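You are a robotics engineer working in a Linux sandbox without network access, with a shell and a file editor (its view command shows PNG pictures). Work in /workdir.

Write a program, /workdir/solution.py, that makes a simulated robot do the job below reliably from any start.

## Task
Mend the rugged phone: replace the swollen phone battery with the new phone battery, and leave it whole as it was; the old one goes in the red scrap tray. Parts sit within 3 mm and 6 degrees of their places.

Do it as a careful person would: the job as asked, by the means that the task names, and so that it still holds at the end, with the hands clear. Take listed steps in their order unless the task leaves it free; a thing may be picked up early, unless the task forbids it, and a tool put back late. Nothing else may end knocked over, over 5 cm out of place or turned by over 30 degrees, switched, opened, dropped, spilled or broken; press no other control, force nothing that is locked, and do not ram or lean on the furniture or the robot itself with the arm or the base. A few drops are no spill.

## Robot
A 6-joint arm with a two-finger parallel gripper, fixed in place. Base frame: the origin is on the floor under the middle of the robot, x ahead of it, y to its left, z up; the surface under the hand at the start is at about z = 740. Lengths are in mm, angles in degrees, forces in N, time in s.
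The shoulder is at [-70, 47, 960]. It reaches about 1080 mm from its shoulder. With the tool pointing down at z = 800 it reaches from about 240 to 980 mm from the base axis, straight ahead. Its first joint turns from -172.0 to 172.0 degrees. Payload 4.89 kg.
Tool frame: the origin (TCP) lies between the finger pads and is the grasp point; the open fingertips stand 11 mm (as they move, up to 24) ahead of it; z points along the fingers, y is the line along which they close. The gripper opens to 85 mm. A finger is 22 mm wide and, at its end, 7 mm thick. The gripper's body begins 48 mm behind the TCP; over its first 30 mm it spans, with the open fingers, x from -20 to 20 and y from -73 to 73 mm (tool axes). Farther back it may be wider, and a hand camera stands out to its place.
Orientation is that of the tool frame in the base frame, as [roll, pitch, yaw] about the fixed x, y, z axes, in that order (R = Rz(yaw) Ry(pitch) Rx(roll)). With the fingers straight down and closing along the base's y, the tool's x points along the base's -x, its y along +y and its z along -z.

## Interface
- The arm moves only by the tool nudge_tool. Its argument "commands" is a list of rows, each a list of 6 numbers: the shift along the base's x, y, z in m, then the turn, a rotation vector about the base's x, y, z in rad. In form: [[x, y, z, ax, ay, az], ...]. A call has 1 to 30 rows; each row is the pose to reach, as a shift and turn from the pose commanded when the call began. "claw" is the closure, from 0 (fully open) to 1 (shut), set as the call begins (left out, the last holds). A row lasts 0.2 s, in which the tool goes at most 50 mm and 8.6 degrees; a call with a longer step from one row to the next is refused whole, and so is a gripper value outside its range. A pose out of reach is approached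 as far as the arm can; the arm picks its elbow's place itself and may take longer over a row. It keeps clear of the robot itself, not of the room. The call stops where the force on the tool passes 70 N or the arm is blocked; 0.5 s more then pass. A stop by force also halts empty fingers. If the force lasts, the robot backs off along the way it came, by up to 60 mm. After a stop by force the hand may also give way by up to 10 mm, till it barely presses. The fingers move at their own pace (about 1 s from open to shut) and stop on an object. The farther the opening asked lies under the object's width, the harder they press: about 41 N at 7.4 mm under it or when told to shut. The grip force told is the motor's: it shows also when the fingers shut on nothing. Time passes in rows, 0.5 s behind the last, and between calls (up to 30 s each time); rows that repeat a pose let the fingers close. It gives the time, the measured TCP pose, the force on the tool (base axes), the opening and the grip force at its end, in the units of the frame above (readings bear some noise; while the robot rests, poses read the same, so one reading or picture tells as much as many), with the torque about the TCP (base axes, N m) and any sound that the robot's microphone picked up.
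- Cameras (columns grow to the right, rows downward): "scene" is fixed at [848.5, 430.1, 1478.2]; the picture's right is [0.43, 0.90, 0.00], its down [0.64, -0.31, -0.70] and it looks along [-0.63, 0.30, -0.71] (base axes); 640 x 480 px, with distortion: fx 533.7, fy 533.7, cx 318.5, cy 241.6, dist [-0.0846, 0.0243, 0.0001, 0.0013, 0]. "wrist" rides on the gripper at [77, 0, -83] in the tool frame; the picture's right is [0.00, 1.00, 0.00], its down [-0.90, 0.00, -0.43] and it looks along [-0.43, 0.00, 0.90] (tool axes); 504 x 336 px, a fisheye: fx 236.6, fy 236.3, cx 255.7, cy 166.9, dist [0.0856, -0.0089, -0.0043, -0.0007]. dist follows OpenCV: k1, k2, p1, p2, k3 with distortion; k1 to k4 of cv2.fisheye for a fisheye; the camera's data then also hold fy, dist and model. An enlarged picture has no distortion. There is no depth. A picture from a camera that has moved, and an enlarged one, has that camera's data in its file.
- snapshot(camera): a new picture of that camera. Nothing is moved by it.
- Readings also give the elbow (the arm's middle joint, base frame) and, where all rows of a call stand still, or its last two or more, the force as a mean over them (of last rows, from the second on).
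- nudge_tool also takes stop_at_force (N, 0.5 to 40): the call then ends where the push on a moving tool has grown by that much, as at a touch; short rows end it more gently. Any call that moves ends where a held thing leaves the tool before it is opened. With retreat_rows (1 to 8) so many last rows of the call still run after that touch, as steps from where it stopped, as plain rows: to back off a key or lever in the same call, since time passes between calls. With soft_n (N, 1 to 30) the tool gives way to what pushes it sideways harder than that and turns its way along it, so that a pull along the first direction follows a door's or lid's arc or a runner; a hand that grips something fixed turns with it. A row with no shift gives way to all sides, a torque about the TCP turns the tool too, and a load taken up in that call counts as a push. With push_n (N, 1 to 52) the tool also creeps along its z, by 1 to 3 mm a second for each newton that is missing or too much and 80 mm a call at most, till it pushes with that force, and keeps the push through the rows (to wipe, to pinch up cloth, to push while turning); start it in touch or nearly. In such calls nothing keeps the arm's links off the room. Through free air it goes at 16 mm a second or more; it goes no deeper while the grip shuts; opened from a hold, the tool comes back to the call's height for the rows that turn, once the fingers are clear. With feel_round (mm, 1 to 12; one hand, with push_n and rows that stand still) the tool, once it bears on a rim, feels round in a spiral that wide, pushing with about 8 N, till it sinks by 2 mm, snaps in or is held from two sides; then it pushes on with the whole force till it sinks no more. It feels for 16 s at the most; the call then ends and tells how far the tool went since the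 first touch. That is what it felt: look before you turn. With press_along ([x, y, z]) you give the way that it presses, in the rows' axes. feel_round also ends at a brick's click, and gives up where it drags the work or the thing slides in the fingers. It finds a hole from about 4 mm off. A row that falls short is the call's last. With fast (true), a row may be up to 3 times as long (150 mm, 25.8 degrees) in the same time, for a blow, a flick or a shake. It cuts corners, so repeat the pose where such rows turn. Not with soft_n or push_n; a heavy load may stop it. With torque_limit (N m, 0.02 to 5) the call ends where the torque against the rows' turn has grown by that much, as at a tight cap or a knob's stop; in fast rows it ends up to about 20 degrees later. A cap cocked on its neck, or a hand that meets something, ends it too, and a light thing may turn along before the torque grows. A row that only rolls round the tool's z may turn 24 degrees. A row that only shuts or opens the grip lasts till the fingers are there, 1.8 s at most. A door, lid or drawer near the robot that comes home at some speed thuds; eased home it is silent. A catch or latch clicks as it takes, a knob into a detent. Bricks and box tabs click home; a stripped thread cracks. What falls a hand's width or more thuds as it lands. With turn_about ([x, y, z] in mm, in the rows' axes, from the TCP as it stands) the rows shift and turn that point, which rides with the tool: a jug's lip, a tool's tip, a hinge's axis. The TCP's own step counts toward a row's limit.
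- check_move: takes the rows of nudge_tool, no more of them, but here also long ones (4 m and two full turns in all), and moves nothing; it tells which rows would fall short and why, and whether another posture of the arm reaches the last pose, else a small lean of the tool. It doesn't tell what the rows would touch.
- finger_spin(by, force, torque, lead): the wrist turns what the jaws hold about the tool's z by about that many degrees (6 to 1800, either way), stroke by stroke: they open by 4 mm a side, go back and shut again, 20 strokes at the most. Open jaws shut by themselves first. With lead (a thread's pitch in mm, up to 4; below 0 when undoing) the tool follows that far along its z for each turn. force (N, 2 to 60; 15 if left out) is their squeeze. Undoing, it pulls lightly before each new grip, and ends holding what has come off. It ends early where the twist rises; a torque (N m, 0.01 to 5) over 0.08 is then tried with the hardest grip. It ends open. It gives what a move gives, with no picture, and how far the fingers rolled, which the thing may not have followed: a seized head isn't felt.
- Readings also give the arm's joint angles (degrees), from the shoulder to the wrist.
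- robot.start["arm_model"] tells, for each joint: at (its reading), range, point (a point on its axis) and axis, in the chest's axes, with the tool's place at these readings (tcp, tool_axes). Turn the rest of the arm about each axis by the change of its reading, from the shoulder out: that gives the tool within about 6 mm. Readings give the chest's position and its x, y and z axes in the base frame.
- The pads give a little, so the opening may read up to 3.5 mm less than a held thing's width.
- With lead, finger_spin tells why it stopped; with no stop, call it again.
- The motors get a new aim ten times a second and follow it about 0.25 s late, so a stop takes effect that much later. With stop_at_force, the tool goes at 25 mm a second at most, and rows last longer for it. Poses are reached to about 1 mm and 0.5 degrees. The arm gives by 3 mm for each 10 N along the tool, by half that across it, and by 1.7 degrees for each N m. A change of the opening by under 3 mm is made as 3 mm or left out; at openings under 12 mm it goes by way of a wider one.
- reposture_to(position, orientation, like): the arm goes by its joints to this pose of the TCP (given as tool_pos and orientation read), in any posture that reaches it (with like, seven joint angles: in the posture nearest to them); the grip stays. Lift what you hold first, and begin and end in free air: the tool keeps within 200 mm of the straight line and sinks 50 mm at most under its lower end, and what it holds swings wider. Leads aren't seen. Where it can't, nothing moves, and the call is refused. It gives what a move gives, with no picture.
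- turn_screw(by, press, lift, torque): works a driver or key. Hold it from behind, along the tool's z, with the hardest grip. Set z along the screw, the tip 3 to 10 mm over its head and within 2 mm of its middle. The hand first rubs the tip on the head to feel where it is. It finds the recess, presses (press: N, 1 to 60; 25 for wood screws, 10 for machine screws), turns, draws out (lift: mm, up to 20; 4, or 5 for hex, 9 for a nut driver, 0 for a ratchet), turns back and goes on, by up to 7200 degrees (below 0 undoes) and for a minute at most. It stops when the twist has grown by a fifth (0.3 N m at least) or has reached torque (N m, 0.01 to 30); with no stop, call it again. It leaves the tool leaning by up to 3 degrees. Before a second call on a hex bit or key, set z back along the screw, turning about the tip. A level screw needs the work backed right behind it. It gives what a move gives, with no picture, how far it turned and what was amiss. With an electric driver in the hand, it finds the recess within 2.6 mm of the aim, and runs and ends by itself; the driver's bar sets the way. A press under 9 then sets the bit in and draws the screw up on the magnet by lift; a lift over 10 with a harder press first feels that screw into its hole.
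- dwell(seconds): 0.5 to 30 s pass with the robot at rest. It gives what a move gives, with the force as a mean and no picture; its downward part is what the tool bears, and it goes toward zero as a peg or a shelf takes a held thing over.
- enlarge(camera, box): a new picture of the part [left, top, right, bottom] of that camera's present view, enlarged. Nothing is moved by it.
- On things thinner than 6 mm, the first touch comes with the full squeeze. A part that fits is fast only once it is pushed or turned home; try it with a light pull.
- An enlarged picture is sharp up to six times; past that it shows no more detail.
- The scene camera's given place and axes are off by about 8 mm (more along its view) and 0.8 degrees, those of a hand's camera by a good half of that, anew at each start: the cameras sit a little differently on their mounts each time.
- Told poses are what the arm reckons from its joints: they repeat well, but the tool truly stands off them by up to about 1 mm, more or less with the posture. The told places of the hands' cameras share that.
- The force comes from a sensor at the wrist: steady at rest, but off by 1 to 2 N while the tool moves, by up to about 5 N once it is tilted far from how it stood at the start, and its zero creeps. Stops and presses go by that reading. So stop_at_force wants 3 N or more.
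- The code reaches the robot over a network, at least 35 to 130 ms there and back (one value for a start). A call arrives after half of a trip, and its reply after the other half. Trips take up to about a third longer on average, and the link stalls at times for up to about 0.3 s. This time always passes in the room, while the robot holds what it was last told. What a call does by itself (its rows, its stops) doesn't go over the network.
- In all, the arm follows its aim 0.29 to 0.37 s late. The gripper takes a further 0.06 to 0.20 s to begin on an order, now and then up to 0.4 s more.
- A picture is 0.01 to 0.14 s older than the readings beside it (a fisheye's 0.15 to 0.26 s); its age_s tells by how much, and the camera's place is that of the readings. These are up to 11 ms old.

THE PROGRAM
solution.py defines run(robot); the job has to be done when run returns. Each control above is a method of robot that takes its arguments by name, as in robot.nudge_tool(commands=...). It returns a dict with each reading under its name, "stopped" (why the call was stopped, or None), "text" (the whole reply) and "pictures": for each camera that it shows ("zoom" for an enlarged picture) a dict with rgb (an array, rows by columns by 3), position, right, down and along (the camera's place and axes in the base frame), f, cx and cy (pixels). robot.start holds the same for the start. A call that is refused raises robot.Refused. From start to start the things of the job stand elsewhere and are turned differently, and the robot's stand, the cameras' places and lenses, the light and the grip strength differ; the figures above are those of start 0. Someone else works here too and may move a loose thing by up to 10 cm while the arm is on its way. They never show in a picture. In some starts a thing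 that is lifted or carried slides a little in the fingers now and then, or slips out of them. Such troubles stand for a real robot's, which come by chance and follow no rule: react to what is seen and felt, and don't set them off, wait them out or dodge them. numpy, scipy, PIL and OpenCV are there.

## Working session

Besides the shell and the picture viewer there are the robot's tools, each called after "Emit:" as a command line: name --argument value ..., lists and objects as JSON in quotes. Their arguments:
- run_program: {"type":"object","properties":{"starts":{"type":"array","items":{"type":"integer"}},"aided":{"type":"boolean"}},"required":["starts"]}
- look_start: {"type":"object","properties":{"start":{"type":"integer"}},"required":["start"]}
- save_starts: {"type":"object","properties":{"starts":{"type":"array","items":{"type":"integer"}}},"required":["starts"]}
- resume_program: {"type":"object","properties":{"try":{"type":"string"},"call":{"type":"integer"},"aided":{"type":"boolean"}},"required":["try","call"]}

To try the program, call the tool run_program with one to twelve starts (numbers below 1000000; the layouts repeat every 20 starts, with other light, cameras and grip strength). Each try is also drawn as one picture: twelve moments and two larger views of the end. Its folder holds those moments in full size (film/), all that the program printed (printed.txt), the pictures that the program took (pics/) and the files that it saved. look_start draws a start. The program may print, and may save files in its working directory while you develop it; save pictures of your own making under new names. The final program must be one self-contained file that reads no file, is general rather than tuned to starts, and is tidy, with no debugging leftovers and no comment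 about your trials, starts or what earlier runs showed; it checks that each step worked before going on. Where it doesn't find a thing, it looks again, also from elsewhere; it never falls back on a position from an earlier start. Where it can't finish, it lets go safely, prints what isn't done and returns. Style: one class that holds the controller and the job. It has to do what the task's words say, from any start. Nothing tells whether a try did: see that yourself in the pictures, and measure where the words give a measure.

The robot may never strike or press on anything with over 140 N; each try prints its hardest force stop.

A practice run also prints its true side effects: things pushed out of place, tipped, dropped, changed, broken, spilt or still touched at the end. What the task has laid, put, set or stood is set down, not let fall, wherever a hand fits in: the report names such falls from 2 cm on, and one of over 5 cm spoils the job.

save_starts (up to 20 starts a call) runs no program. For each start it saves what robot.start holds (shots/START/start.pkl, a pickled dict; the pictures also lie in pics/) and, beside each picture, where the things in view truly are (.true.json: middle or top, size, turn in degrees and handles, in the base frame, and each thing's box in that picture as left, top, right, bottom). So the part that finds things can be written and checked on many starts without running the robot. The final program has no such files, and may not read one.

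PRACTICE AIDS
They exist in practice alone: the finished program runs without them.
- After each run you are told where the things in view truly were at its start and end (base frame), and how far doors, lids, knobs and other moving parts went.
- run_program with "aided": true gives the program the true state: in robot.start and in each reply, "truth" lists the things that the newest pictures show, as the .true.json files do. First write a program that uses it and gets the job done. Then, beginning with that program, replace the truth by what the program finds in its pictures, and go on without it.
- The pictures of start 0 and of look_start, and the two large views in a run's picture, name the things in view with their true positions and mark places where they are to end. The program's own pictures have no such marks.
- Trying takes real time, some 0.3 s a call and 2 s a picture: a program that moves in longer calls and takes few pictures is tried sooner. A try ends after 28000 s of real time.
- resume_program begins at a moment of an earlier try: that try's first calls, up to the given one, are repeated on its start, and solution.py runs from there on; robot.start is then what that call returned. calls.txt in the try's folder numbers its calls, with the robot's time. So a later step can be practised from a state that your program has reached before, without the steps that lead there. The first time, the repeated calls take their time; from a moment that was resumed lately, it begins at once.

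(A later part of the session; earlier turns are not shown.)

View /workdir/v/scenes0.png

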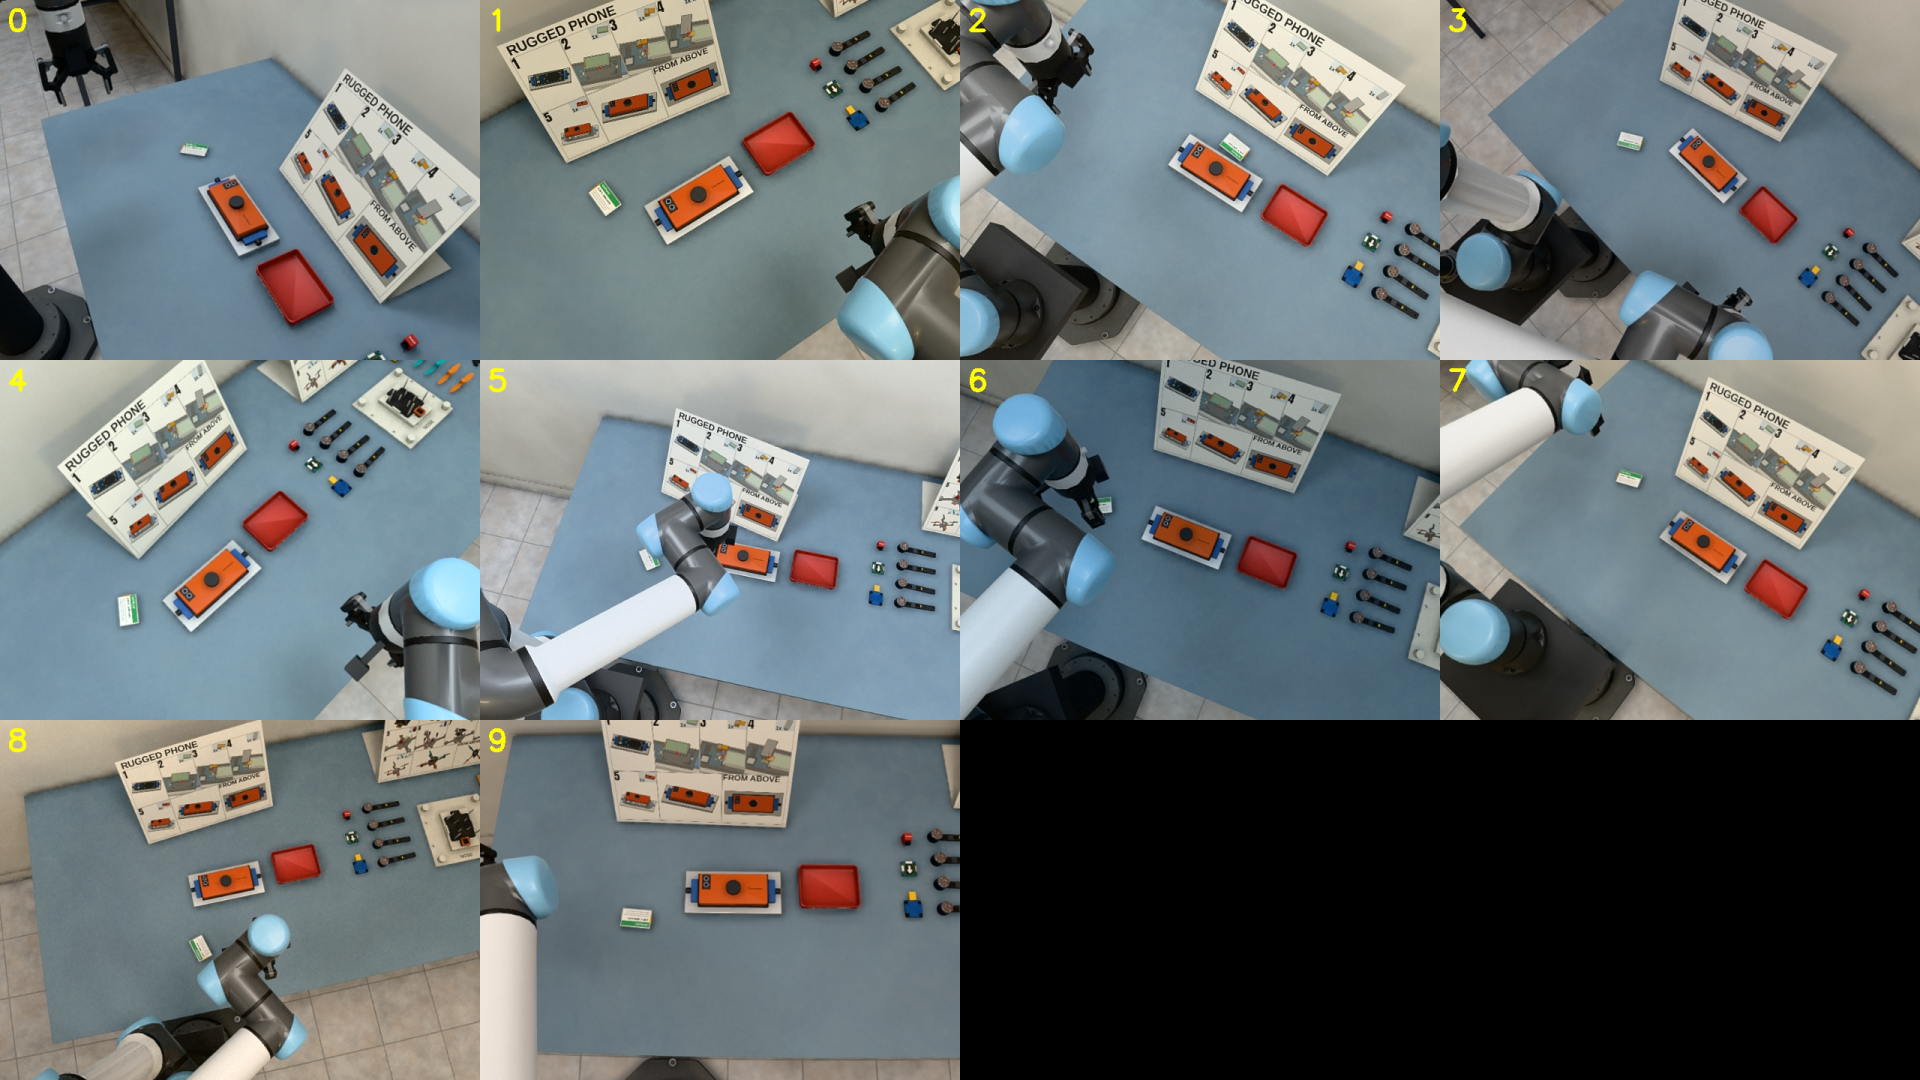

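View /workdir/v/scenes1.png

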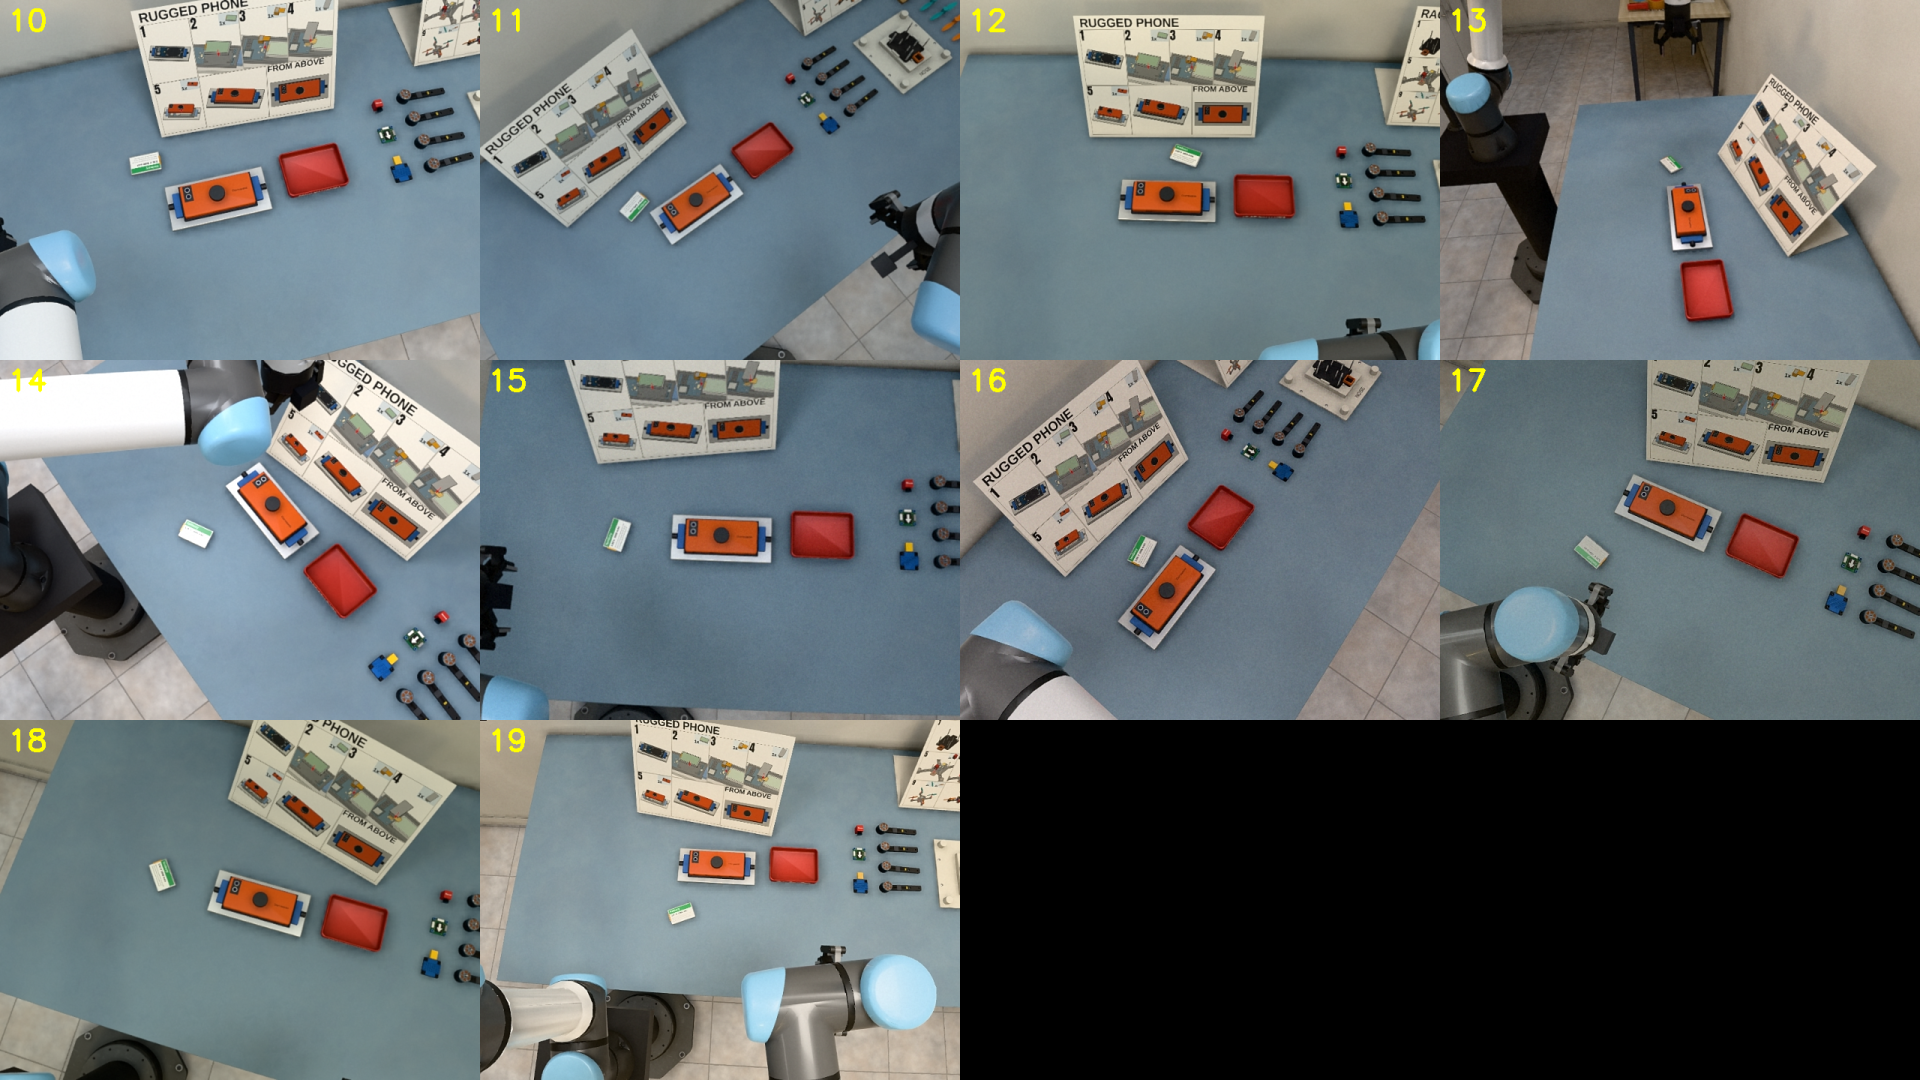

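```bash
cd /workdir; cat > solution.py <<'E'
import numpy as np
def run(robot):
    for box in ([150,35,250,110],[215,38,295,112],[275,38,345,112],[330,38,405,112],[165,108,245,182],[225,108,325,182],[305,108,400,182],[205,225,350,305],[270,185,335,230]):
        r = robot.enlarge(camera='scene', box=box)
E
```

```text
(no output)
```

Emit:
run_program --starts '[12]' --aided true

```text
start 12: the program ran to its end; ended at 1 s after 9 calls; force stops 0; side effects: none; picture: runs/003_start12/film.png
truly, at the start (base frame, mm): new phone battery middle [349.0, 718.0, 744.0], turned -20.0 degrees; phone back cover middle [310.0, 595.0, 776.0], turned 0.0 degrees; red scrap tray top [535.0, 610.0, 744.0], turned 0.0 degrees
truly, at the end (base frame, mm): new phone battery middle [349.0, 718.0, 744.0], turned -20.0 degrees; phone back cover middle [310.0, 595.0, 776.0], turned 0.0 degrees; red scrap tray top [535.0, 610.0, 744.0], turned 0.0 degrees
```

```bash
cd /workdir; cat > mont.py <<'E'
import sys, cv2, numpy as np
out=sys.argv[1]; n=int(sys.argv[2]); W=int(sys.argv[3]); fs=sys.argv[4:]
ims=[]
for f in fs:
    im=cv2.imread(f); h=int(im.shape[0]*W/im.shape[1]); im=cv2.resize(im,(W,h),interpolation=cv2.INTER_AREA if W<im.shape[1] else cv2.INTER_CUBIC)
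    cv2.putText(im,'/'.join(f.split('/')[-3::2]),(4,14),0,0.45,(0,255,255),1); ims.append(im)
H=max(i.shape[0] for i in ims)
ims=[np.vstack([i,np.zeros((H-i.shape[0],W,3),np.uint8)]) for i in ims]
while len(ims)%n: ims.append(ims[0]*0)
cv2.imwrite(out,np.vstack([np.hstack(ims[i:i+n]) for i in range(0,len(ims),n)]))
E
d=$(ls -d runs/* | tail -1); echo $d; python3 mont.py v/m.png 3 640 $d/pics/00[1-9]_zoom.png
```

```text
runs/003_start12
```

View /workdir/v/m.png

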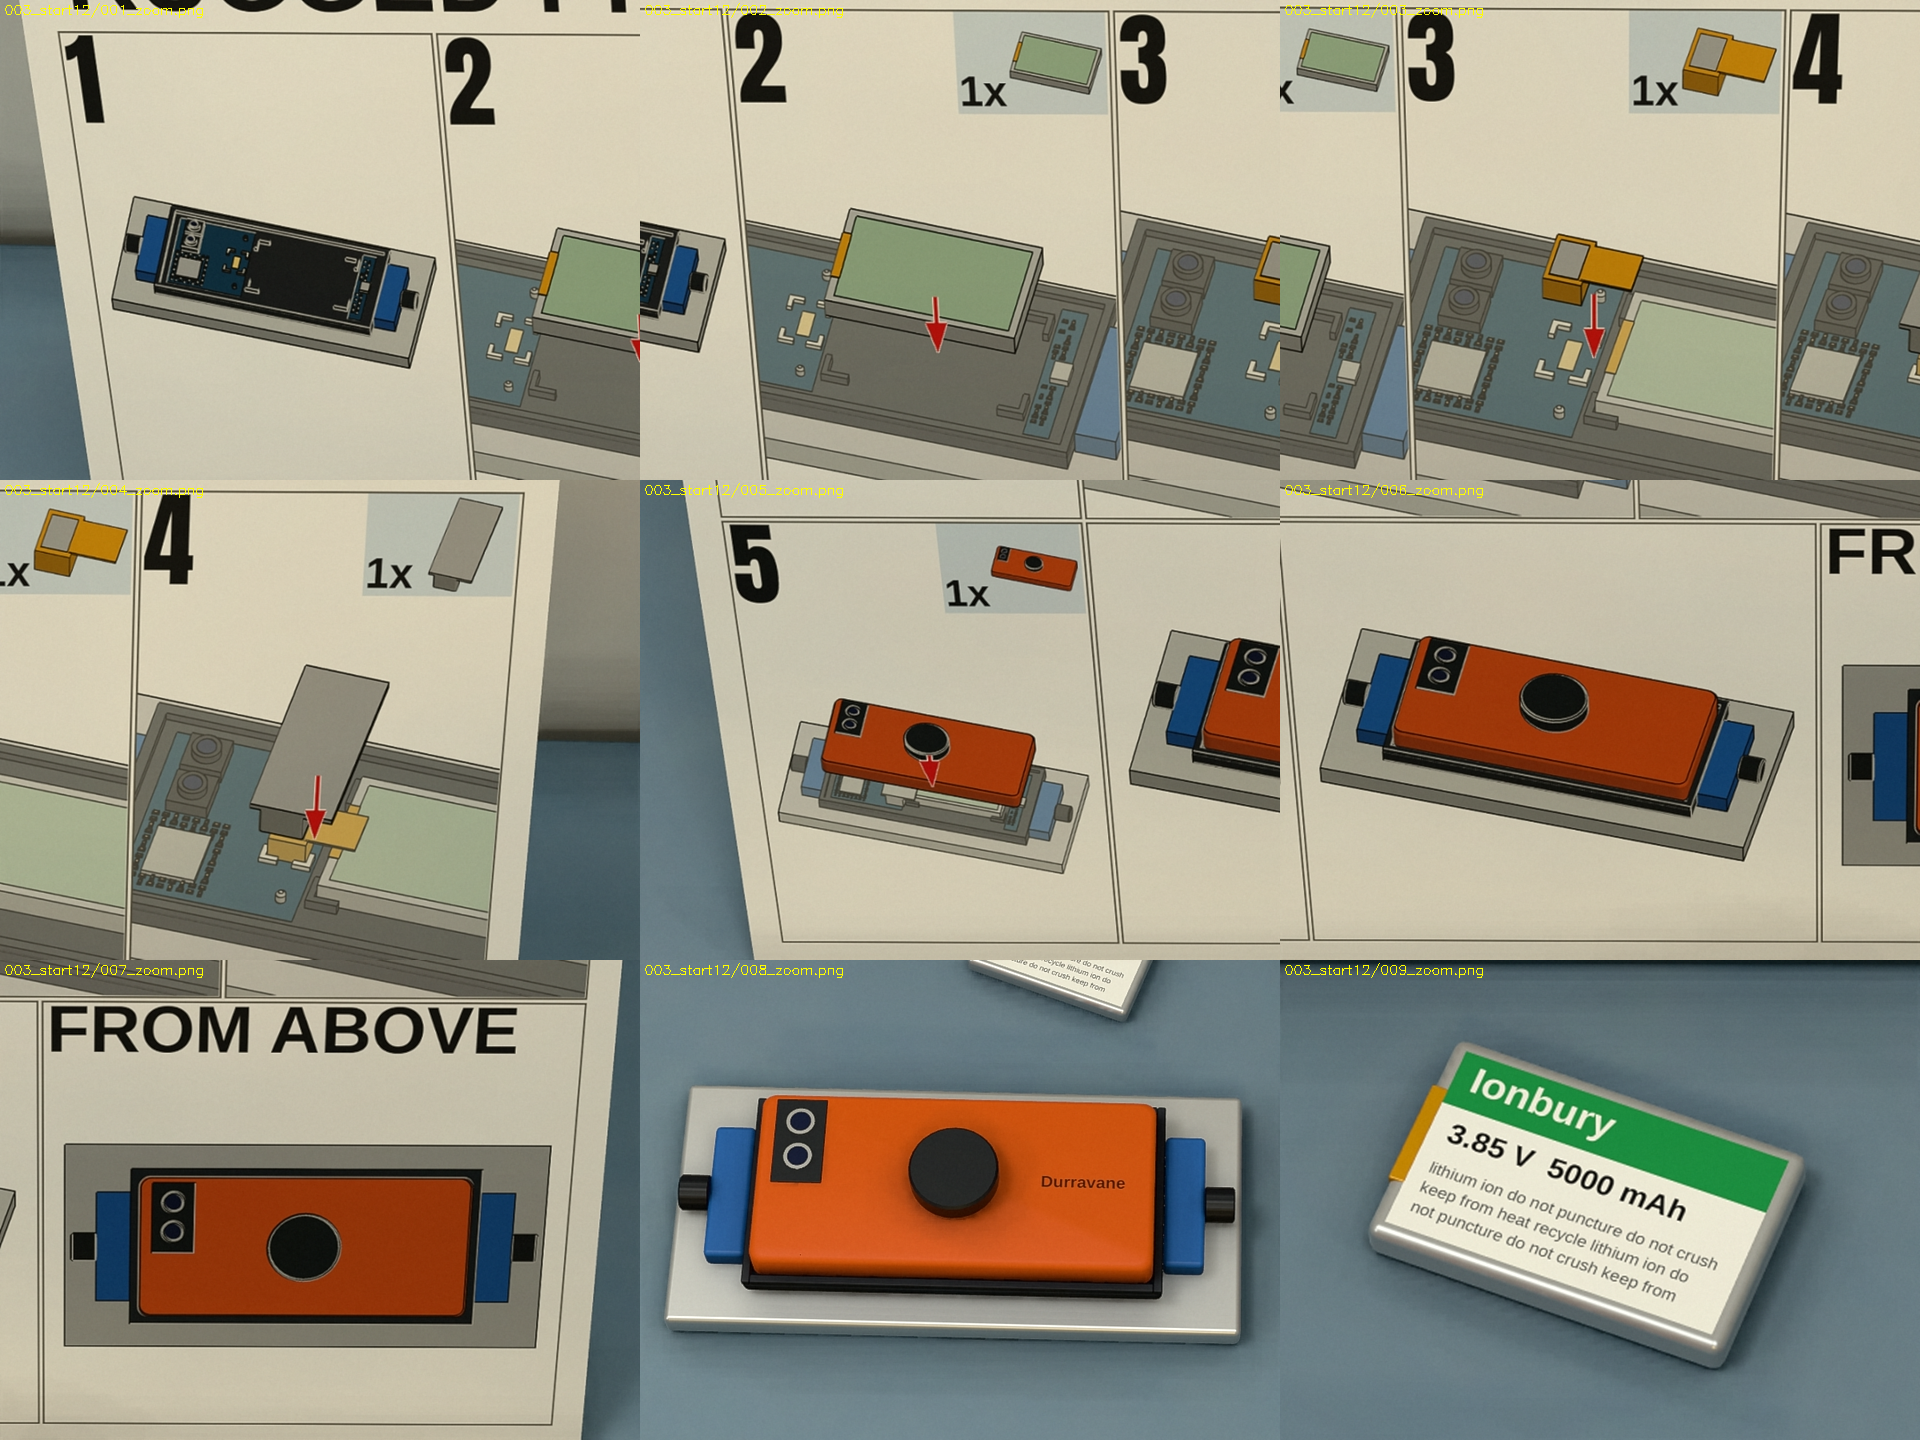

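```bash
cd /workdir; cat > lib.py <<'E'
import numpy as np, cv2, pickle, time
from scipy.spatial.transform import Rotation as Rot

def down(yaw):
    return Rot.from_euler('xyz', [180, 0, 180 + yaw], degrees=True)

class C:
    def __init__(s, robot):
        s.robot = robot; s.last = robot.start
        s.p = np.array(s.last['tool_pos'], float); s.R = Rot.from_euler('xyz', s.last['orientation'], degrees=True)
        s.truth = {}
        s.upd(robot.start); s.n = 0
    def upd(s, r):
        for t in r.get('truth', []) or []: s.truth[t['name']] = t
    def show(s, tag=''):
        r = s.last
        print(tag, 't', r['t'], 'p', r['tool_pos'], 'cmd', s.p.round(1), 'o', r['orientation'], 'F', r['wrist_force'], 'T', r['wrist_torque'], 'op', r['opening'], 'g', r['grip_force'], 'stop', r['stopped'], list(r.get('pictures', {})))
    def go(s, p=None, R=None, step=40, claw=None, hold=0, tag='', text=False, **kw):
        p = s.p if p is None else np.array(p, float); R = s.R if R is None else R
        d = p - s.p; w = (R * s.R.inv()).as_rotvec()
        n = int(max(1, np.ceil(np.linalg.norm(d) / step), np.ceil(np.degrees(np.linalg.norm(w)) / 8)))
        rows = [list(np.r_[d * (i + 1) / n / 1000, w * (i + 1) / n]) for i in range(n)]
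        rows += [rows[-1]] * hold
        assert len(rows) <= 30, len(rows)
        if claw is not None: kw['claw'] = claw
        r = s.robot.nudge_tool(commands=rows, **kw)
        s.last = r; s.upd(r)
        if r['stopped'] or 'push_n' in kw or 'soft_n' in kw:
            s.p = np.array(r['tool_pos'], float); s.R = R
        else: s.p, s.R = p, R
        s.show(tag)
        if text: print(r['text'])
        return r
    def by(s, d, **kw): return s.go(s.p + np.array(d, float), **kw)
    def grip(s, mm, hold=2, **kw): return s.go(claw=float(np.clip(1 - mm / 85., 0, 1)), hold=hold, **kw)
    def snap(s, cam='wrist'):
        r = s.robot.snapshot(camera=cam); s.upd(r); return r
    def zoom(s, cam, box):
        r = s.robot.enlarge(camera=cam, box=[int(b) for b in box]); s.upd(r); return r
    def ptruth(s):
        for k, t in s.truth.items(): print('   ', t)
E
cat > e1.py <<'E'
def run(robot):
    c = C(robot)
    o = np.array(c.truth['phone back cover']['centre']); o[2]=0
    c.go(o+[0,0,900], down(0), text=True)
    c.snap(); c.zoom('wrist',[170,80,340,260])
    c.go(o+[0,0,830], hold=2)
    c.snap(); c.zoom('wrist',[130,60,380,280])
    c.grip(50, text=True)
    c.go(o+[0,0,795], step=10)
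    c.go(o+[0,0,770], step=3, stop_at_force=5, text=True)
    c.snap('scene')
    c.by([0,0,2], hold=2)
    c.grip(0, hold=4, text=True)
    for i in range(8):
        c.by([0,0,2], step=1, hold=2, text=True)
    c.by([0,0,40], step=10)
    c.snap('scene'); c.snap()
    c.ptruth()
E
cat lib.py e1.py > solution.py
```

```text
(no output)
```

Emit:
run_program --starts '[12]' --aided true

```text
start 12: the program ran to its end; ended at 27 s after 23 calls; force stops 0; side effects: ph cover is still touched; picture: runs/004_start12/film.png
truly, at the start (base frame, mm): new phone battery middle [349.0, 718.0, 744.0], turned -20.0 degrees; phone back cover middle [310.0, 595.0, 776.0], turned 0.0 degrees; red scrap tray top [535.0, 610.0, 744.0], turned 0.0 degrees
truly, at the end (base frame, mm): new phone battery middle [349.0, 718.0, 744.0], turned -20.0 degrees; phone back cover middle [310.0, 595.0, 831.0], turned 0.0 degrees; red scrap tray top [535.0, 610.0, 744.0], turned 0.0 degrees; scrap tray middle [535.0, 610.0, 751.0], turned 0.0 degrees; leaflet middle [309.0, 868.0, 873.0], turned 1.0 degrees; speed controller middle [735.0, 570.0, 744.0], turned 0.0 degrees; flight controller middle [735.0, 660.0, 744.0], turned 0.0 degrees
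, 0.0], [0.0, 1.0, 0.0], [0.0, 0.0, 1.0]]
 t 23.9 p [310.2, 594.7, 813.2] cmd [309.9 595.6 813.6] o [-180.0, 0.0, 179.9] F [-0.3, 0.1, -0.5] T [-0.02, -0.04, 0.0] op 34.8 g 36.7 stop None []
t: 23.9
tool_pos: [310.2, 594.7, 813.2]
orientation: [-180.0, 0.0, 179.9]
wrist_force: [-0.3, 0.1, -0.5]
mean force: [-0.26, 0.17, -0.61]
wrist_torque: [-0.02, -0.04, 0.0]
opening: 34.8
grip_force: 36.7
joint angles: [55.2, 33.8, 0.0, 97.4, 131.1, 90.0, 55.3]
elbow: [188.9, 197.9, 1312.9]
joints allow a turn about the tool's z of: [120.0, -230.0]
chest position: [-0.1, 0.2, 960.3]
chest axes: [[1.0, 0.0, 0.0], [0.0, 1.0, 0.0], [0.0, 0.0, 1.0]]
 t 25.5 p [310.4, 595.6, 815.9] cmd [309.9 595.6 815.6] o [-180.0, 0.0, 179.9] F [-0.1, -0.9, -0.6] T [0.13, -0.04, -0.01] op 34.8 g 37.1 stop None []
t: 25.5
tool_pos: [310.4, 595.6, 815.9]
orientation: [-180.0, 0.0, 179.9]
wrist_force: [-0.1, -0.9, -0.6]
mean force: [0.2, -0.42, -0.55]
wrist_torque: [0.13, -0.04, -0.01]
opening: 34.8
grip_force: 37.1
joint angles: [55.2, 33.6, 0.0, 97.2, 130.8, 90.0, 55.3]
elbow: [187.8, 196.9, 1314.1]
joints allow a turn about the tool's z of: [120.0, -230.0]
chest position: [-0.1, 0.2, 960.3]
chest axes: [[1.0, 0.0, 0.0], [0.0, 1.0, 0.0], [0.0, 0.0, 1.0]]
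 t 27.0 p [309.9, 595.0, 855.4] cmd [309.9 595.6 855.6] o [-180.0, 0.0, 179.9] F [-0.1, -0.4, 0.0] T [0.05, 0.02, 0.0] op 34.8 g 37.0 stop None []
    {'name': 'new phone battery', 'centre': [349.0, 718.0, 744.0], 'size': [72.0, 46.0, 9.0], 'yaw': -20.0, 'tilt': 0, 'foot_top_z': [740.0, 749.0]}
    {'name': 'phone back cover', 'centre': [310.0, 595.0, 831.0], 'size': [156.0, 72.0, 27.0], 'yaw': 0.0, 'tilt': 0, 'foot_top_z': [817.0, 844.0]}
    {'name': 'red scrap tray', 'top': [535.0, 610.0, 744.0], 'size': [130.0, 94.0], 'yaw': 0.0}
    {'name': 'scrap tray', 'centre': [535.0, 610.0, 751.0], 'size': [140.0, 104.0, 22.0], 'yaw': 0.0, 'tilt': 0, 'foot_top_z': [740.0, 762.0]}
    {'name': 'leaflet', 'centre': [309.0, 868.0, 873.0], 'size': [420.0, 193.0, 265.0], 'yaw': 1.0, 'tilt': 0, 'foot_top_z': [740.0, 1005.0]}
    {'name': 'speed controller', 'centre': [735.0, 570.0, 744.0], 'size': [42.0, 62.0, 9.0], 'yaw': 0.0, 'tilt': 0, 'foot_top_z': [740.0, 749.0]}
    {'name': 'flight controller', 'centre': [735.0, 660.0, 744.0], 'size': [38.0, 38.0, 9.0], 'yaw': 0.0, 'tilt': 0, 'foot_top_z': [740.0, 749.0]}
    {'name': 'drone camera', 'centre': [735.0, 732.0, 752.0], 'size': [19.0, 28.0, 24.0], 'yaw': 0.0, 'tilt': 0, 'foot_top_z': [740.0, 764.0]}
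```

```bash
cd /workdir; d=$(ls -d runs/* | tail -1); echo $d; grep -v -E '^(chest|elbow|joint|t:|tool_pos|orientation|wrist_|opening|grip_force)' $d/printed.txt; ls $d/pics; cat $d/calls.txt | cut -c1-150
```

```text
runs/004_start12
 t 3.5 p [309.5, 595.1, 900.1] cmd [310. 595. 900.] o [-179.9, 0.0, 179.9] F [-0.1, 0.5, 0.1] T [-0.05, -0.03, 0.01] op 85.2 g 0.0 stop None []
 t 5.1 p [309.9, 595.1, 829.8] cmd [310. 595. 830.] o [-180.0, 0.0, 179.9] F [0.0, 0.1, 0.7] T [-0.03, 0.01, 0.0] op 85.2 g 0.0 stop None []
 t 7.2 p [309.9, 595.1, 829.8] cmd [310. 595. 830.] o [-180.0, 0.0, 179.9] F [-0.1, 0.1, 0.8] T [-0.02, -0.01, 0.0] op 50.4 g 0.0 stop None []
mean force: [-0.09, 0.02, 0.83]
 t 8.7 p [310.0, 595.5, 798.1] cmd [310. 595. 795.] o [-180.0, 0.0, 179.9] F [-0.9, -1.3, 8.3] T [-0.09, 0.12, 0.0] op 50.7 g 1.5 stop None []
 t 9.8 p [309.9, 595.6, 797.6] cmd [309.9 595.6 797.6] o [-179.9, 0.0, 179.9] F [0.4, 0.4, 0.4] T [-0.06, 0.07, -0.02] op 56.7 g 0.1 stop stopped in row 3: the force on the tool changed by as much as was asked; the commanded pose now lies on the row's line, as far along as the tool got []
stopped in row 3: the force on the tool changed by as much as was asked; the commanded pose now lies on the row's line, as far along as the tool got
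 t 11.2 p [310.1, 595.6, 800.1] cmd [309.9 595.6 799.6] o [-179.9, 0.0, 179.9] F [0.3, 0.9, 0.1] T [-0.13, 0.04, -0.01] op 50.4 g 0.1 stop None []
 t 13.3 p [310.2, 595.0, 801.0] cmd [309.9 595.6 799.6] o [-180.0, 0.0, 179.9] F [0.0, -0.9, 2.0] T [0.03, 0.05, 0.01] op 34.8 g 37.5 stop None []
mean force: [0.03, -0.77, 1.99]
 t 14.8 p [310.2, 595.0, 801.0] cmd [309.9 595.6 801.6] o [-180.0, 0.0, 179.9] F [0.4, 0.0, -3.0] T [0.02, 0.06, 0.0] op 34.8 g 36.6 stop None []
mean force: [0.42, 0.08, -2.62]
 t 16.4 p [310.2, 595.0, 801.0] cmd [309.9 595.6 803.6] o [-180.0, 0.0, 179.9] F [0.4, -0.1, -9.1] T [0.04, 0.04, 0.0] op 34.8 g 37.4 stop None []
mean force: [0.46, 0.09, -8.69]
 t 17.9 p [310.2, 595.0, 805.9] cmd [309.9 595.6 805.6] o [-180.0, 0.0, 179.9] F [0.4, 0.0, 0.3] T [0.01, 0.06, -0.02] op 34.8 g 36.1 stop None []
mean force: [0.18, 0.17, 0.2]
heard: pop
 t 19.4 p [310.2, 595.1, 807.5] cmd [309.9 595.6 807.6] o [-180.0, 0.0, 179.9] F [-0.1, -0.2, -0.1] T [0.04, -0.01, -0.01] op 34.8 g 37.4 stop None []
mean force: [0.35, 0.1, -0.26]
 t 20.9 p [310.0, 594.8, 809.5] cmd [309.9 595.6 809.6] o [-180.0, 0.0, 179.9] F [0.4, 0.6, -0.4] T [-0.07, 0.06, 0.0] op 34.8 g 37.2 stop None []
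mean force: [0.29, 0.52, -0.57]
 t 22.4 p [310.3, 594.6, 811.3] cmd [309.9 595.6 811.6] o [-180.0, 0.0, 179.9] F [0.0, -0.4, -0.6] T [0.08, -0.01, -0.01] op 34.8 g 37.3 stop None []
mean force: [0.01, -0.13, -0.49]
 t 23.9 p [310.2, 594.7, 813.2] cmd [309.9 595.6 813.6] o [-180.0, 0.0, 179.9] F [-0.3, 0.1, -0.5] T [-0.02, -0.04, 0.0] op 34.8 g 36.7 stop None []
mean force: [-0.26, 0.17, -0.61]
 t 25.5 p [310.4, 595.6, 815.9] cmd [309.9 595.6 815.6] o [-180.0, 0.0, 179.9] F [-0.1, -0.9, -0.6] T [0.13, -0.04, -0.01] op 34.8 g 37.1 stop None []
mean force: [0.2, -0.42, -0.55]
 t 27.0 p [309.9, 595.0, 855.4] cmd [309.9 595.6 855.6] o [-180.0, 0.0, 179.9] F [-0.1, -0.4, 0.0] T [0.05, 0.02, 0.0] op 34.8 g 37.0 stop None []
    {'name': 'new phone battery', 'centre': [349.0, 718.0, 744.0], 'size': [72.0, 46.0, 9.0], 'yaw': -20.0, 'tilt': 0, 'foot_top_z': [740.0, 749.0]}
    {'name': 'phone back cover', 'centre': [310.0, 595.0, 831.0], 'size': [156.0, 72.0, 27.0], 'yaw': 0.0, 'tilt': 0, 'foot_top_z': [817.0, 844.0]}
    {'name': 'red scrap tray', 'top': [535.0, 610.0, 744.0], 'size': [130.0, 94.0], 'yaw': 0.0}
    {'name': 'scrap tray', 'centre': [535.0, 610.0, 751.0], 'size': [140.0, 104.0, 22.0], 'yaw': 0.0, 'tilt': 0, 'foot_top_z': [740.0, 762.0]}
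    {'name': 'leaflet', 'centre': [309.0, 868.0, 873.0], 'size': [420.0, 193.0, 265.0], 'yaw': 1.0, 'tilt': 0, 'foot_top_z': [740.0, 1005.0]}
    {'name': 'speed controller', 'centre': [735.0, 570.0, 744.0], 'size': [42.0, 62.0, 9.0], 'yaw': 0.0, 'tilt': 0, 'foot_top_z': [740.0, 749.0]}
    {'name': 'flight controller', 'centre': [735.0, 660.0, 744.0], 'size': [38.0, 38.0, 9.0], 'yaw': 0.0, 'tilt': 0, 'foot_top_z': [740.0, 749.0]}
    {'name': 'drone camera', 'centre': [735.0, 732.0, 752.0], 'size': [19.0, 28.0, 24.0], 'yaw': 0.0, 'tilt': 0, 'foot_top_z': [740.0, 764.0]}
000_scene.json
000_scene.png
000_wrist.json
000_wrist.png
002_wrist.json
002_wrist.png
003_zoom.json
003_zoom.png
006_wrist.json
006_wrist.png
007_zoom.json
007_zoom.png
011_scene.json
011_scene.png
025_scene.json
025_scene.png
026_wrist.json
026_wrist.png
1 3.5 s nudge_tool
2 3.5 s snapshot
3 3.6 s enlarge
4 5.1 s nudge_tool
5 5.2 s snapshot
6 5.3 s enlarge
7 7.2 s nudge_tool
8 8.7 s nudge_tool
9 9.8 s nudge_tool
10 9.9 s snapshot
11 11.2 s nudge_tool
12 13.3 s nudge_tool
13 14.8 s nudge_tool
14 16.4 s nudge_tool
15 17.9 s nudge_tool
16 19.4 s nudge_tool
17 20.9 s nudge_tool
18 22.4 s nudge_tool
19 23.9 s nudge_tool
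20 25.5 s nudge_tool
21 27.0 s nudge_tool
22 27.0 s snapshot
23 27.1 s snapshot
```

```bash
cd /workdir; d=runs/004_start12; python3 mont.py v/m.png 3 640 $d/pics/00[2-9]_*.png $d/pics/011*.png $d/pics/026*.png
```

```text
(no output)
```

View /workdir/v/m.png

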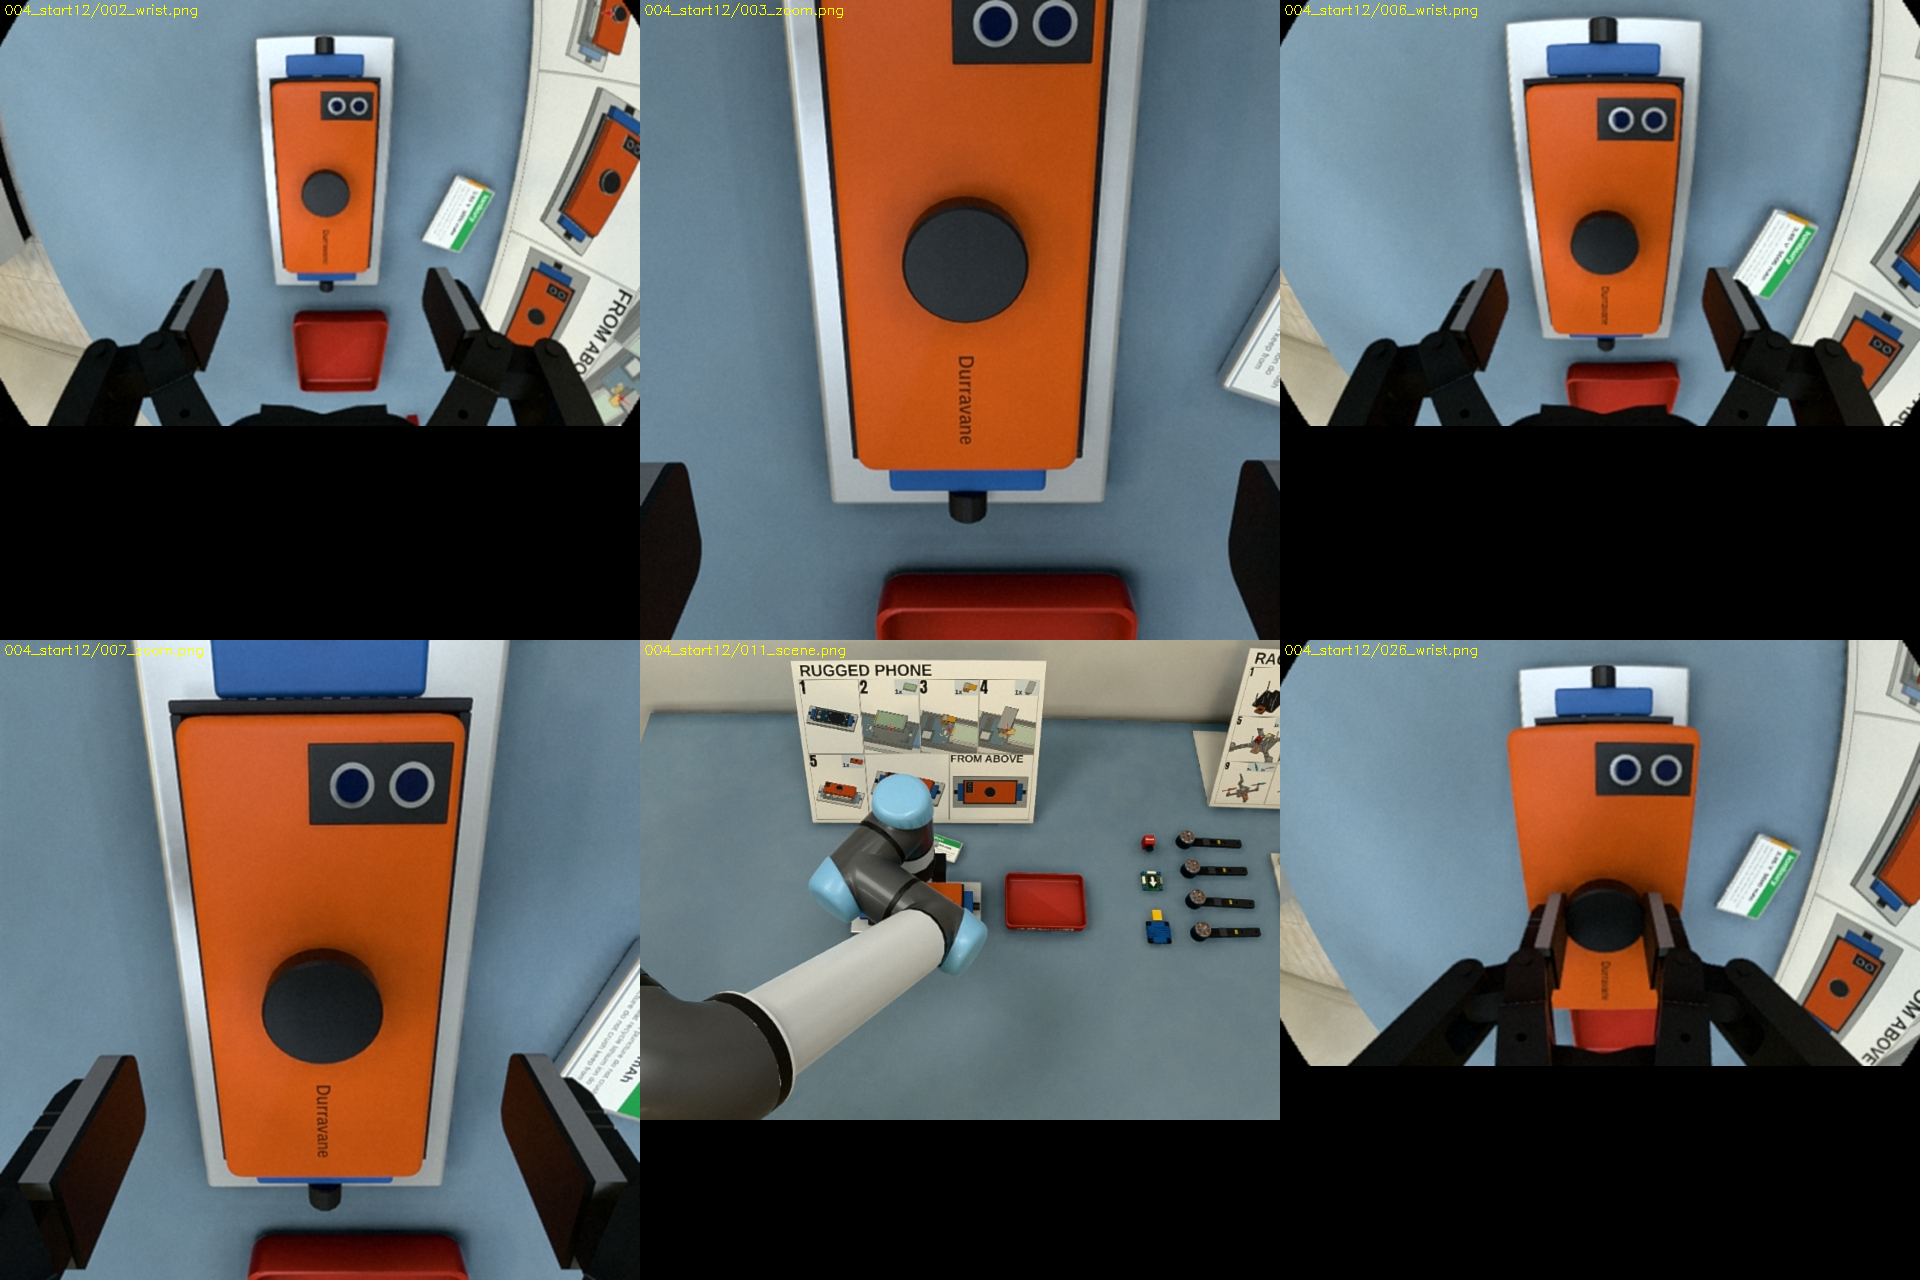

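View /workdir/runs/004_start12/film.png

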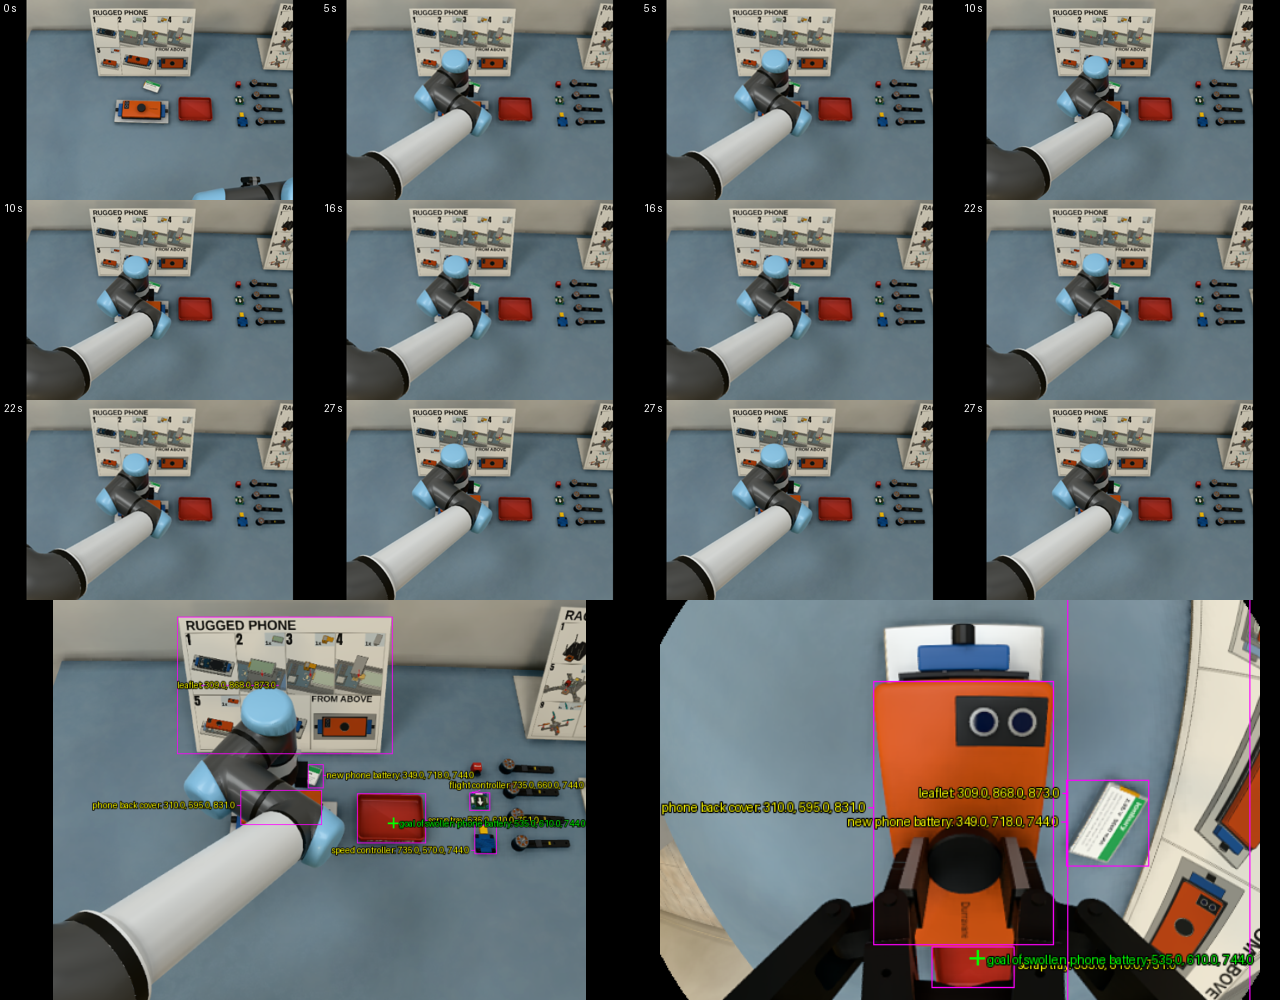

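```bash
cd /workdir; cat > e2.py <<'E'
def run(robot):
    c = C(robot)
    o = np.array([310,595,0.])
    c.go(o+[0,-150,855], down(0))
    c.go(o+[0,-150,790], step=20)
    c.go(o+[0,-150,770], step=3, stop_at_force=4, text=False)
    c.grip(50)
    c.by([0,0,70])
    c.go(o+[0,0,850], hold=2)
    c.grip(85)
    c.go(o+[20,0,810], hold=2)
    c.snap(); c.zoom('wrist',[150,20,360,230]); c.zoom('wrist',[200,60,310,170]); 
    c.ptruth()
    c.go(o+[-40,0,810], down(90), hold=2)
    c.snap(); c.zoom('wrist',[150,100,360,290]);c.zoom('wrist',[200,160,310,260]);
    c.go(o+[0,-200,900], down(0), hold=2)
    c.zoom('scene',[205,225,350,305]); c.zoom('scene',[225,235,305,285]); 
    c.ptruth()
E
cat lib.py e2.py > solution.py
```

```text
(no output)
```

Emit:
resume_program --try "runs/004_start12" --call 21 --aided true

```text
start 12: the program ran to its end; ended at 48 s after 18 calls; force stops 0; side effects: none; picture: runs/005_start12/film.png
truly, at the start (base frame, mm): new phone battery middle [349.0, 718.0, 744.0], turned -20.0 degrees; phone back cover middle [310.0, 595.0, 776.0], turned 0.0 degrees; red scrap tray top [535.0, 610.0, 744.0], turned 0.0 degrees
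truly, at the end (base frame, mm): new phone battery middle [349.0, 718.0, 744.0], turned -20.0 degrees; battery connector middle [291.0, 595.0, 767.0], turned 0.0 degrees; connector shield middle [289.0, 595.0, 768.0], turned 0.0 degrees; phone back cover middle [310.0, 445.0, 753.0], turned 0.0 degrees; swollen phone battery middle [333.0, 595.0, 766.0], turned 0.0 degrees; red scrap tray top [535.0, 610.0, 744.0], turned 0.0 degrees; scrap tray middle [535.0, 610.0, 751.0], turned 0.0 degrees
0, 9.0], 'yaw': 0.0, 'tilt': 0, 'foot_top_z': [740.0, 749.0]}
    {'name': 'drone camera', 'centre': [735.0, 732.0, 752.0], 'size': [19.0, 28.0, 24.0], 'yaw': 0.0, 'tilt': 0, 'foot_top_z': [740.0, 764.0]}
    {'name': 'battery connector', 'centre': [291.0, 595.0, 767.0], 'size': [27.0, 18.0, 10.0], 'yaw': 0.0, 'tilt': 0, 'foot_top_z': [762.0, 772.0]}
    {'name': 'connector shield', 'centre': [289.0, 595.0, 768.0], 'size': [26.0, 57.0, 12.0], 'yaw': 0.0, 'tilt': 0, 'foot_top_z': [762.0, 774.0]}
    {'name': 'swollen phone battery', 'centre': [333.0, 595.0, 766.0], 'size': [72.0, 46.0, 9.0], 'yaw': 0.0, 'tilt': 0, 'foot_top_z': [762.0, 771.0]}
 t 43.8 p [270.0, 595.1, 809.6] cmd [270. 595. 810.] o [-179.9, 0.1, -89.9] F [0.5, -0.3, 0.6] T [0.07, 0.08, -0.01] op 85.2 g 0.3 stop None []
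 t 47.5 p [309.5, 395.1, 899.6] cmd [310. 395. 900.] o [-179.8, 0.2, -179.9] F [0.4, 0.2, 0.4] T [-0.04, 0.06, -0.01] op 85.2 g 0.1 stop None []
    {'name': 'new phone battery', 'centre': [349.0, 718.0, 744.0], 'size': [72.0, 46.0, 9.0], 'yaw': -20.0, 'tilt': 0, 'foot_top_z': [740.0, 749.0]}
    {'name': 'phone back cover', 'centre': [310.0, 445.0, 753.0], 'size': [156.0, 72.0, 27.0], 'yaw': 0.0, 'tilt': 0, 'foot_top_z': [740.0, 767.0]}
    {'name': 'red scrap tray', 'top': [535.0, 610.0, 744.0], 'size': [130.0, 94.0], 'yaw': 0.0}
    {'name': 'scrap tray', 'centre': [535.0, 610.0, 751.0], 'size': [140.0, 104.0, 22.0], 'yaw': 0.0, 'tilt': 0, 'foot_top_z': [740.0, 762.0]}
    {'name': 'leaflet', 'centre': [309.0, 868.0, 873.0], 'size': [420.0, 193.0, 265.0], 'yaw': 1.0, 'tilt': 0, 'foot_top_z': [740.0, 1005.0]}
    {'name': 'speed controller', 'centre': [735.0, 570.0, 744.0], 'size': [42.0, 62.0, 9.0], 'yaw': 0.0, 'tilt': 0, 'foot_top_z': [740.0, 749.0]}
    {'name': 'flight controller', 'centre': [735.0, 660.0, 744.0], 'size': [38.0, 38.0, 9.0], 'yaw': 0.0, 'tilt': 0, 'foot_top_z': [740.0, 749.0]}
    {'name': 'drone camera', 'centre': [735.0, 732.0, 752.0], 'size': [19.0, 28.0, 24.0], 'yaw': 0.0, 'tilt': 0, 'foot_top_z': [740.0, 764.0]}
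    {'name': 'battery connector', 'centre': [291.0, 595.0, 767.0], 'size': [27.0, 18.0, 10.0], 'yaw': 0.0, 'tilt': 0, 'foot_top_z': [762.0, 772.0]}
    {'name': 'connector shield', 'centre': [289.0, 595.0, 768.0], 'size': [26.0, 57.0, 12.0], 'yaw': 0.0, 'tilt': 0, 'foot_top_z': [762.0, 774.0]}
    {'name': 'swollen phone battery', 'centre': [333.0, 595.0, 766.0], 'size': [72.0, 46.0, 9.0], 'yaw': 0.0, 'tilt': 0, 'foot_top_z': [762.0, 771.0]}
```

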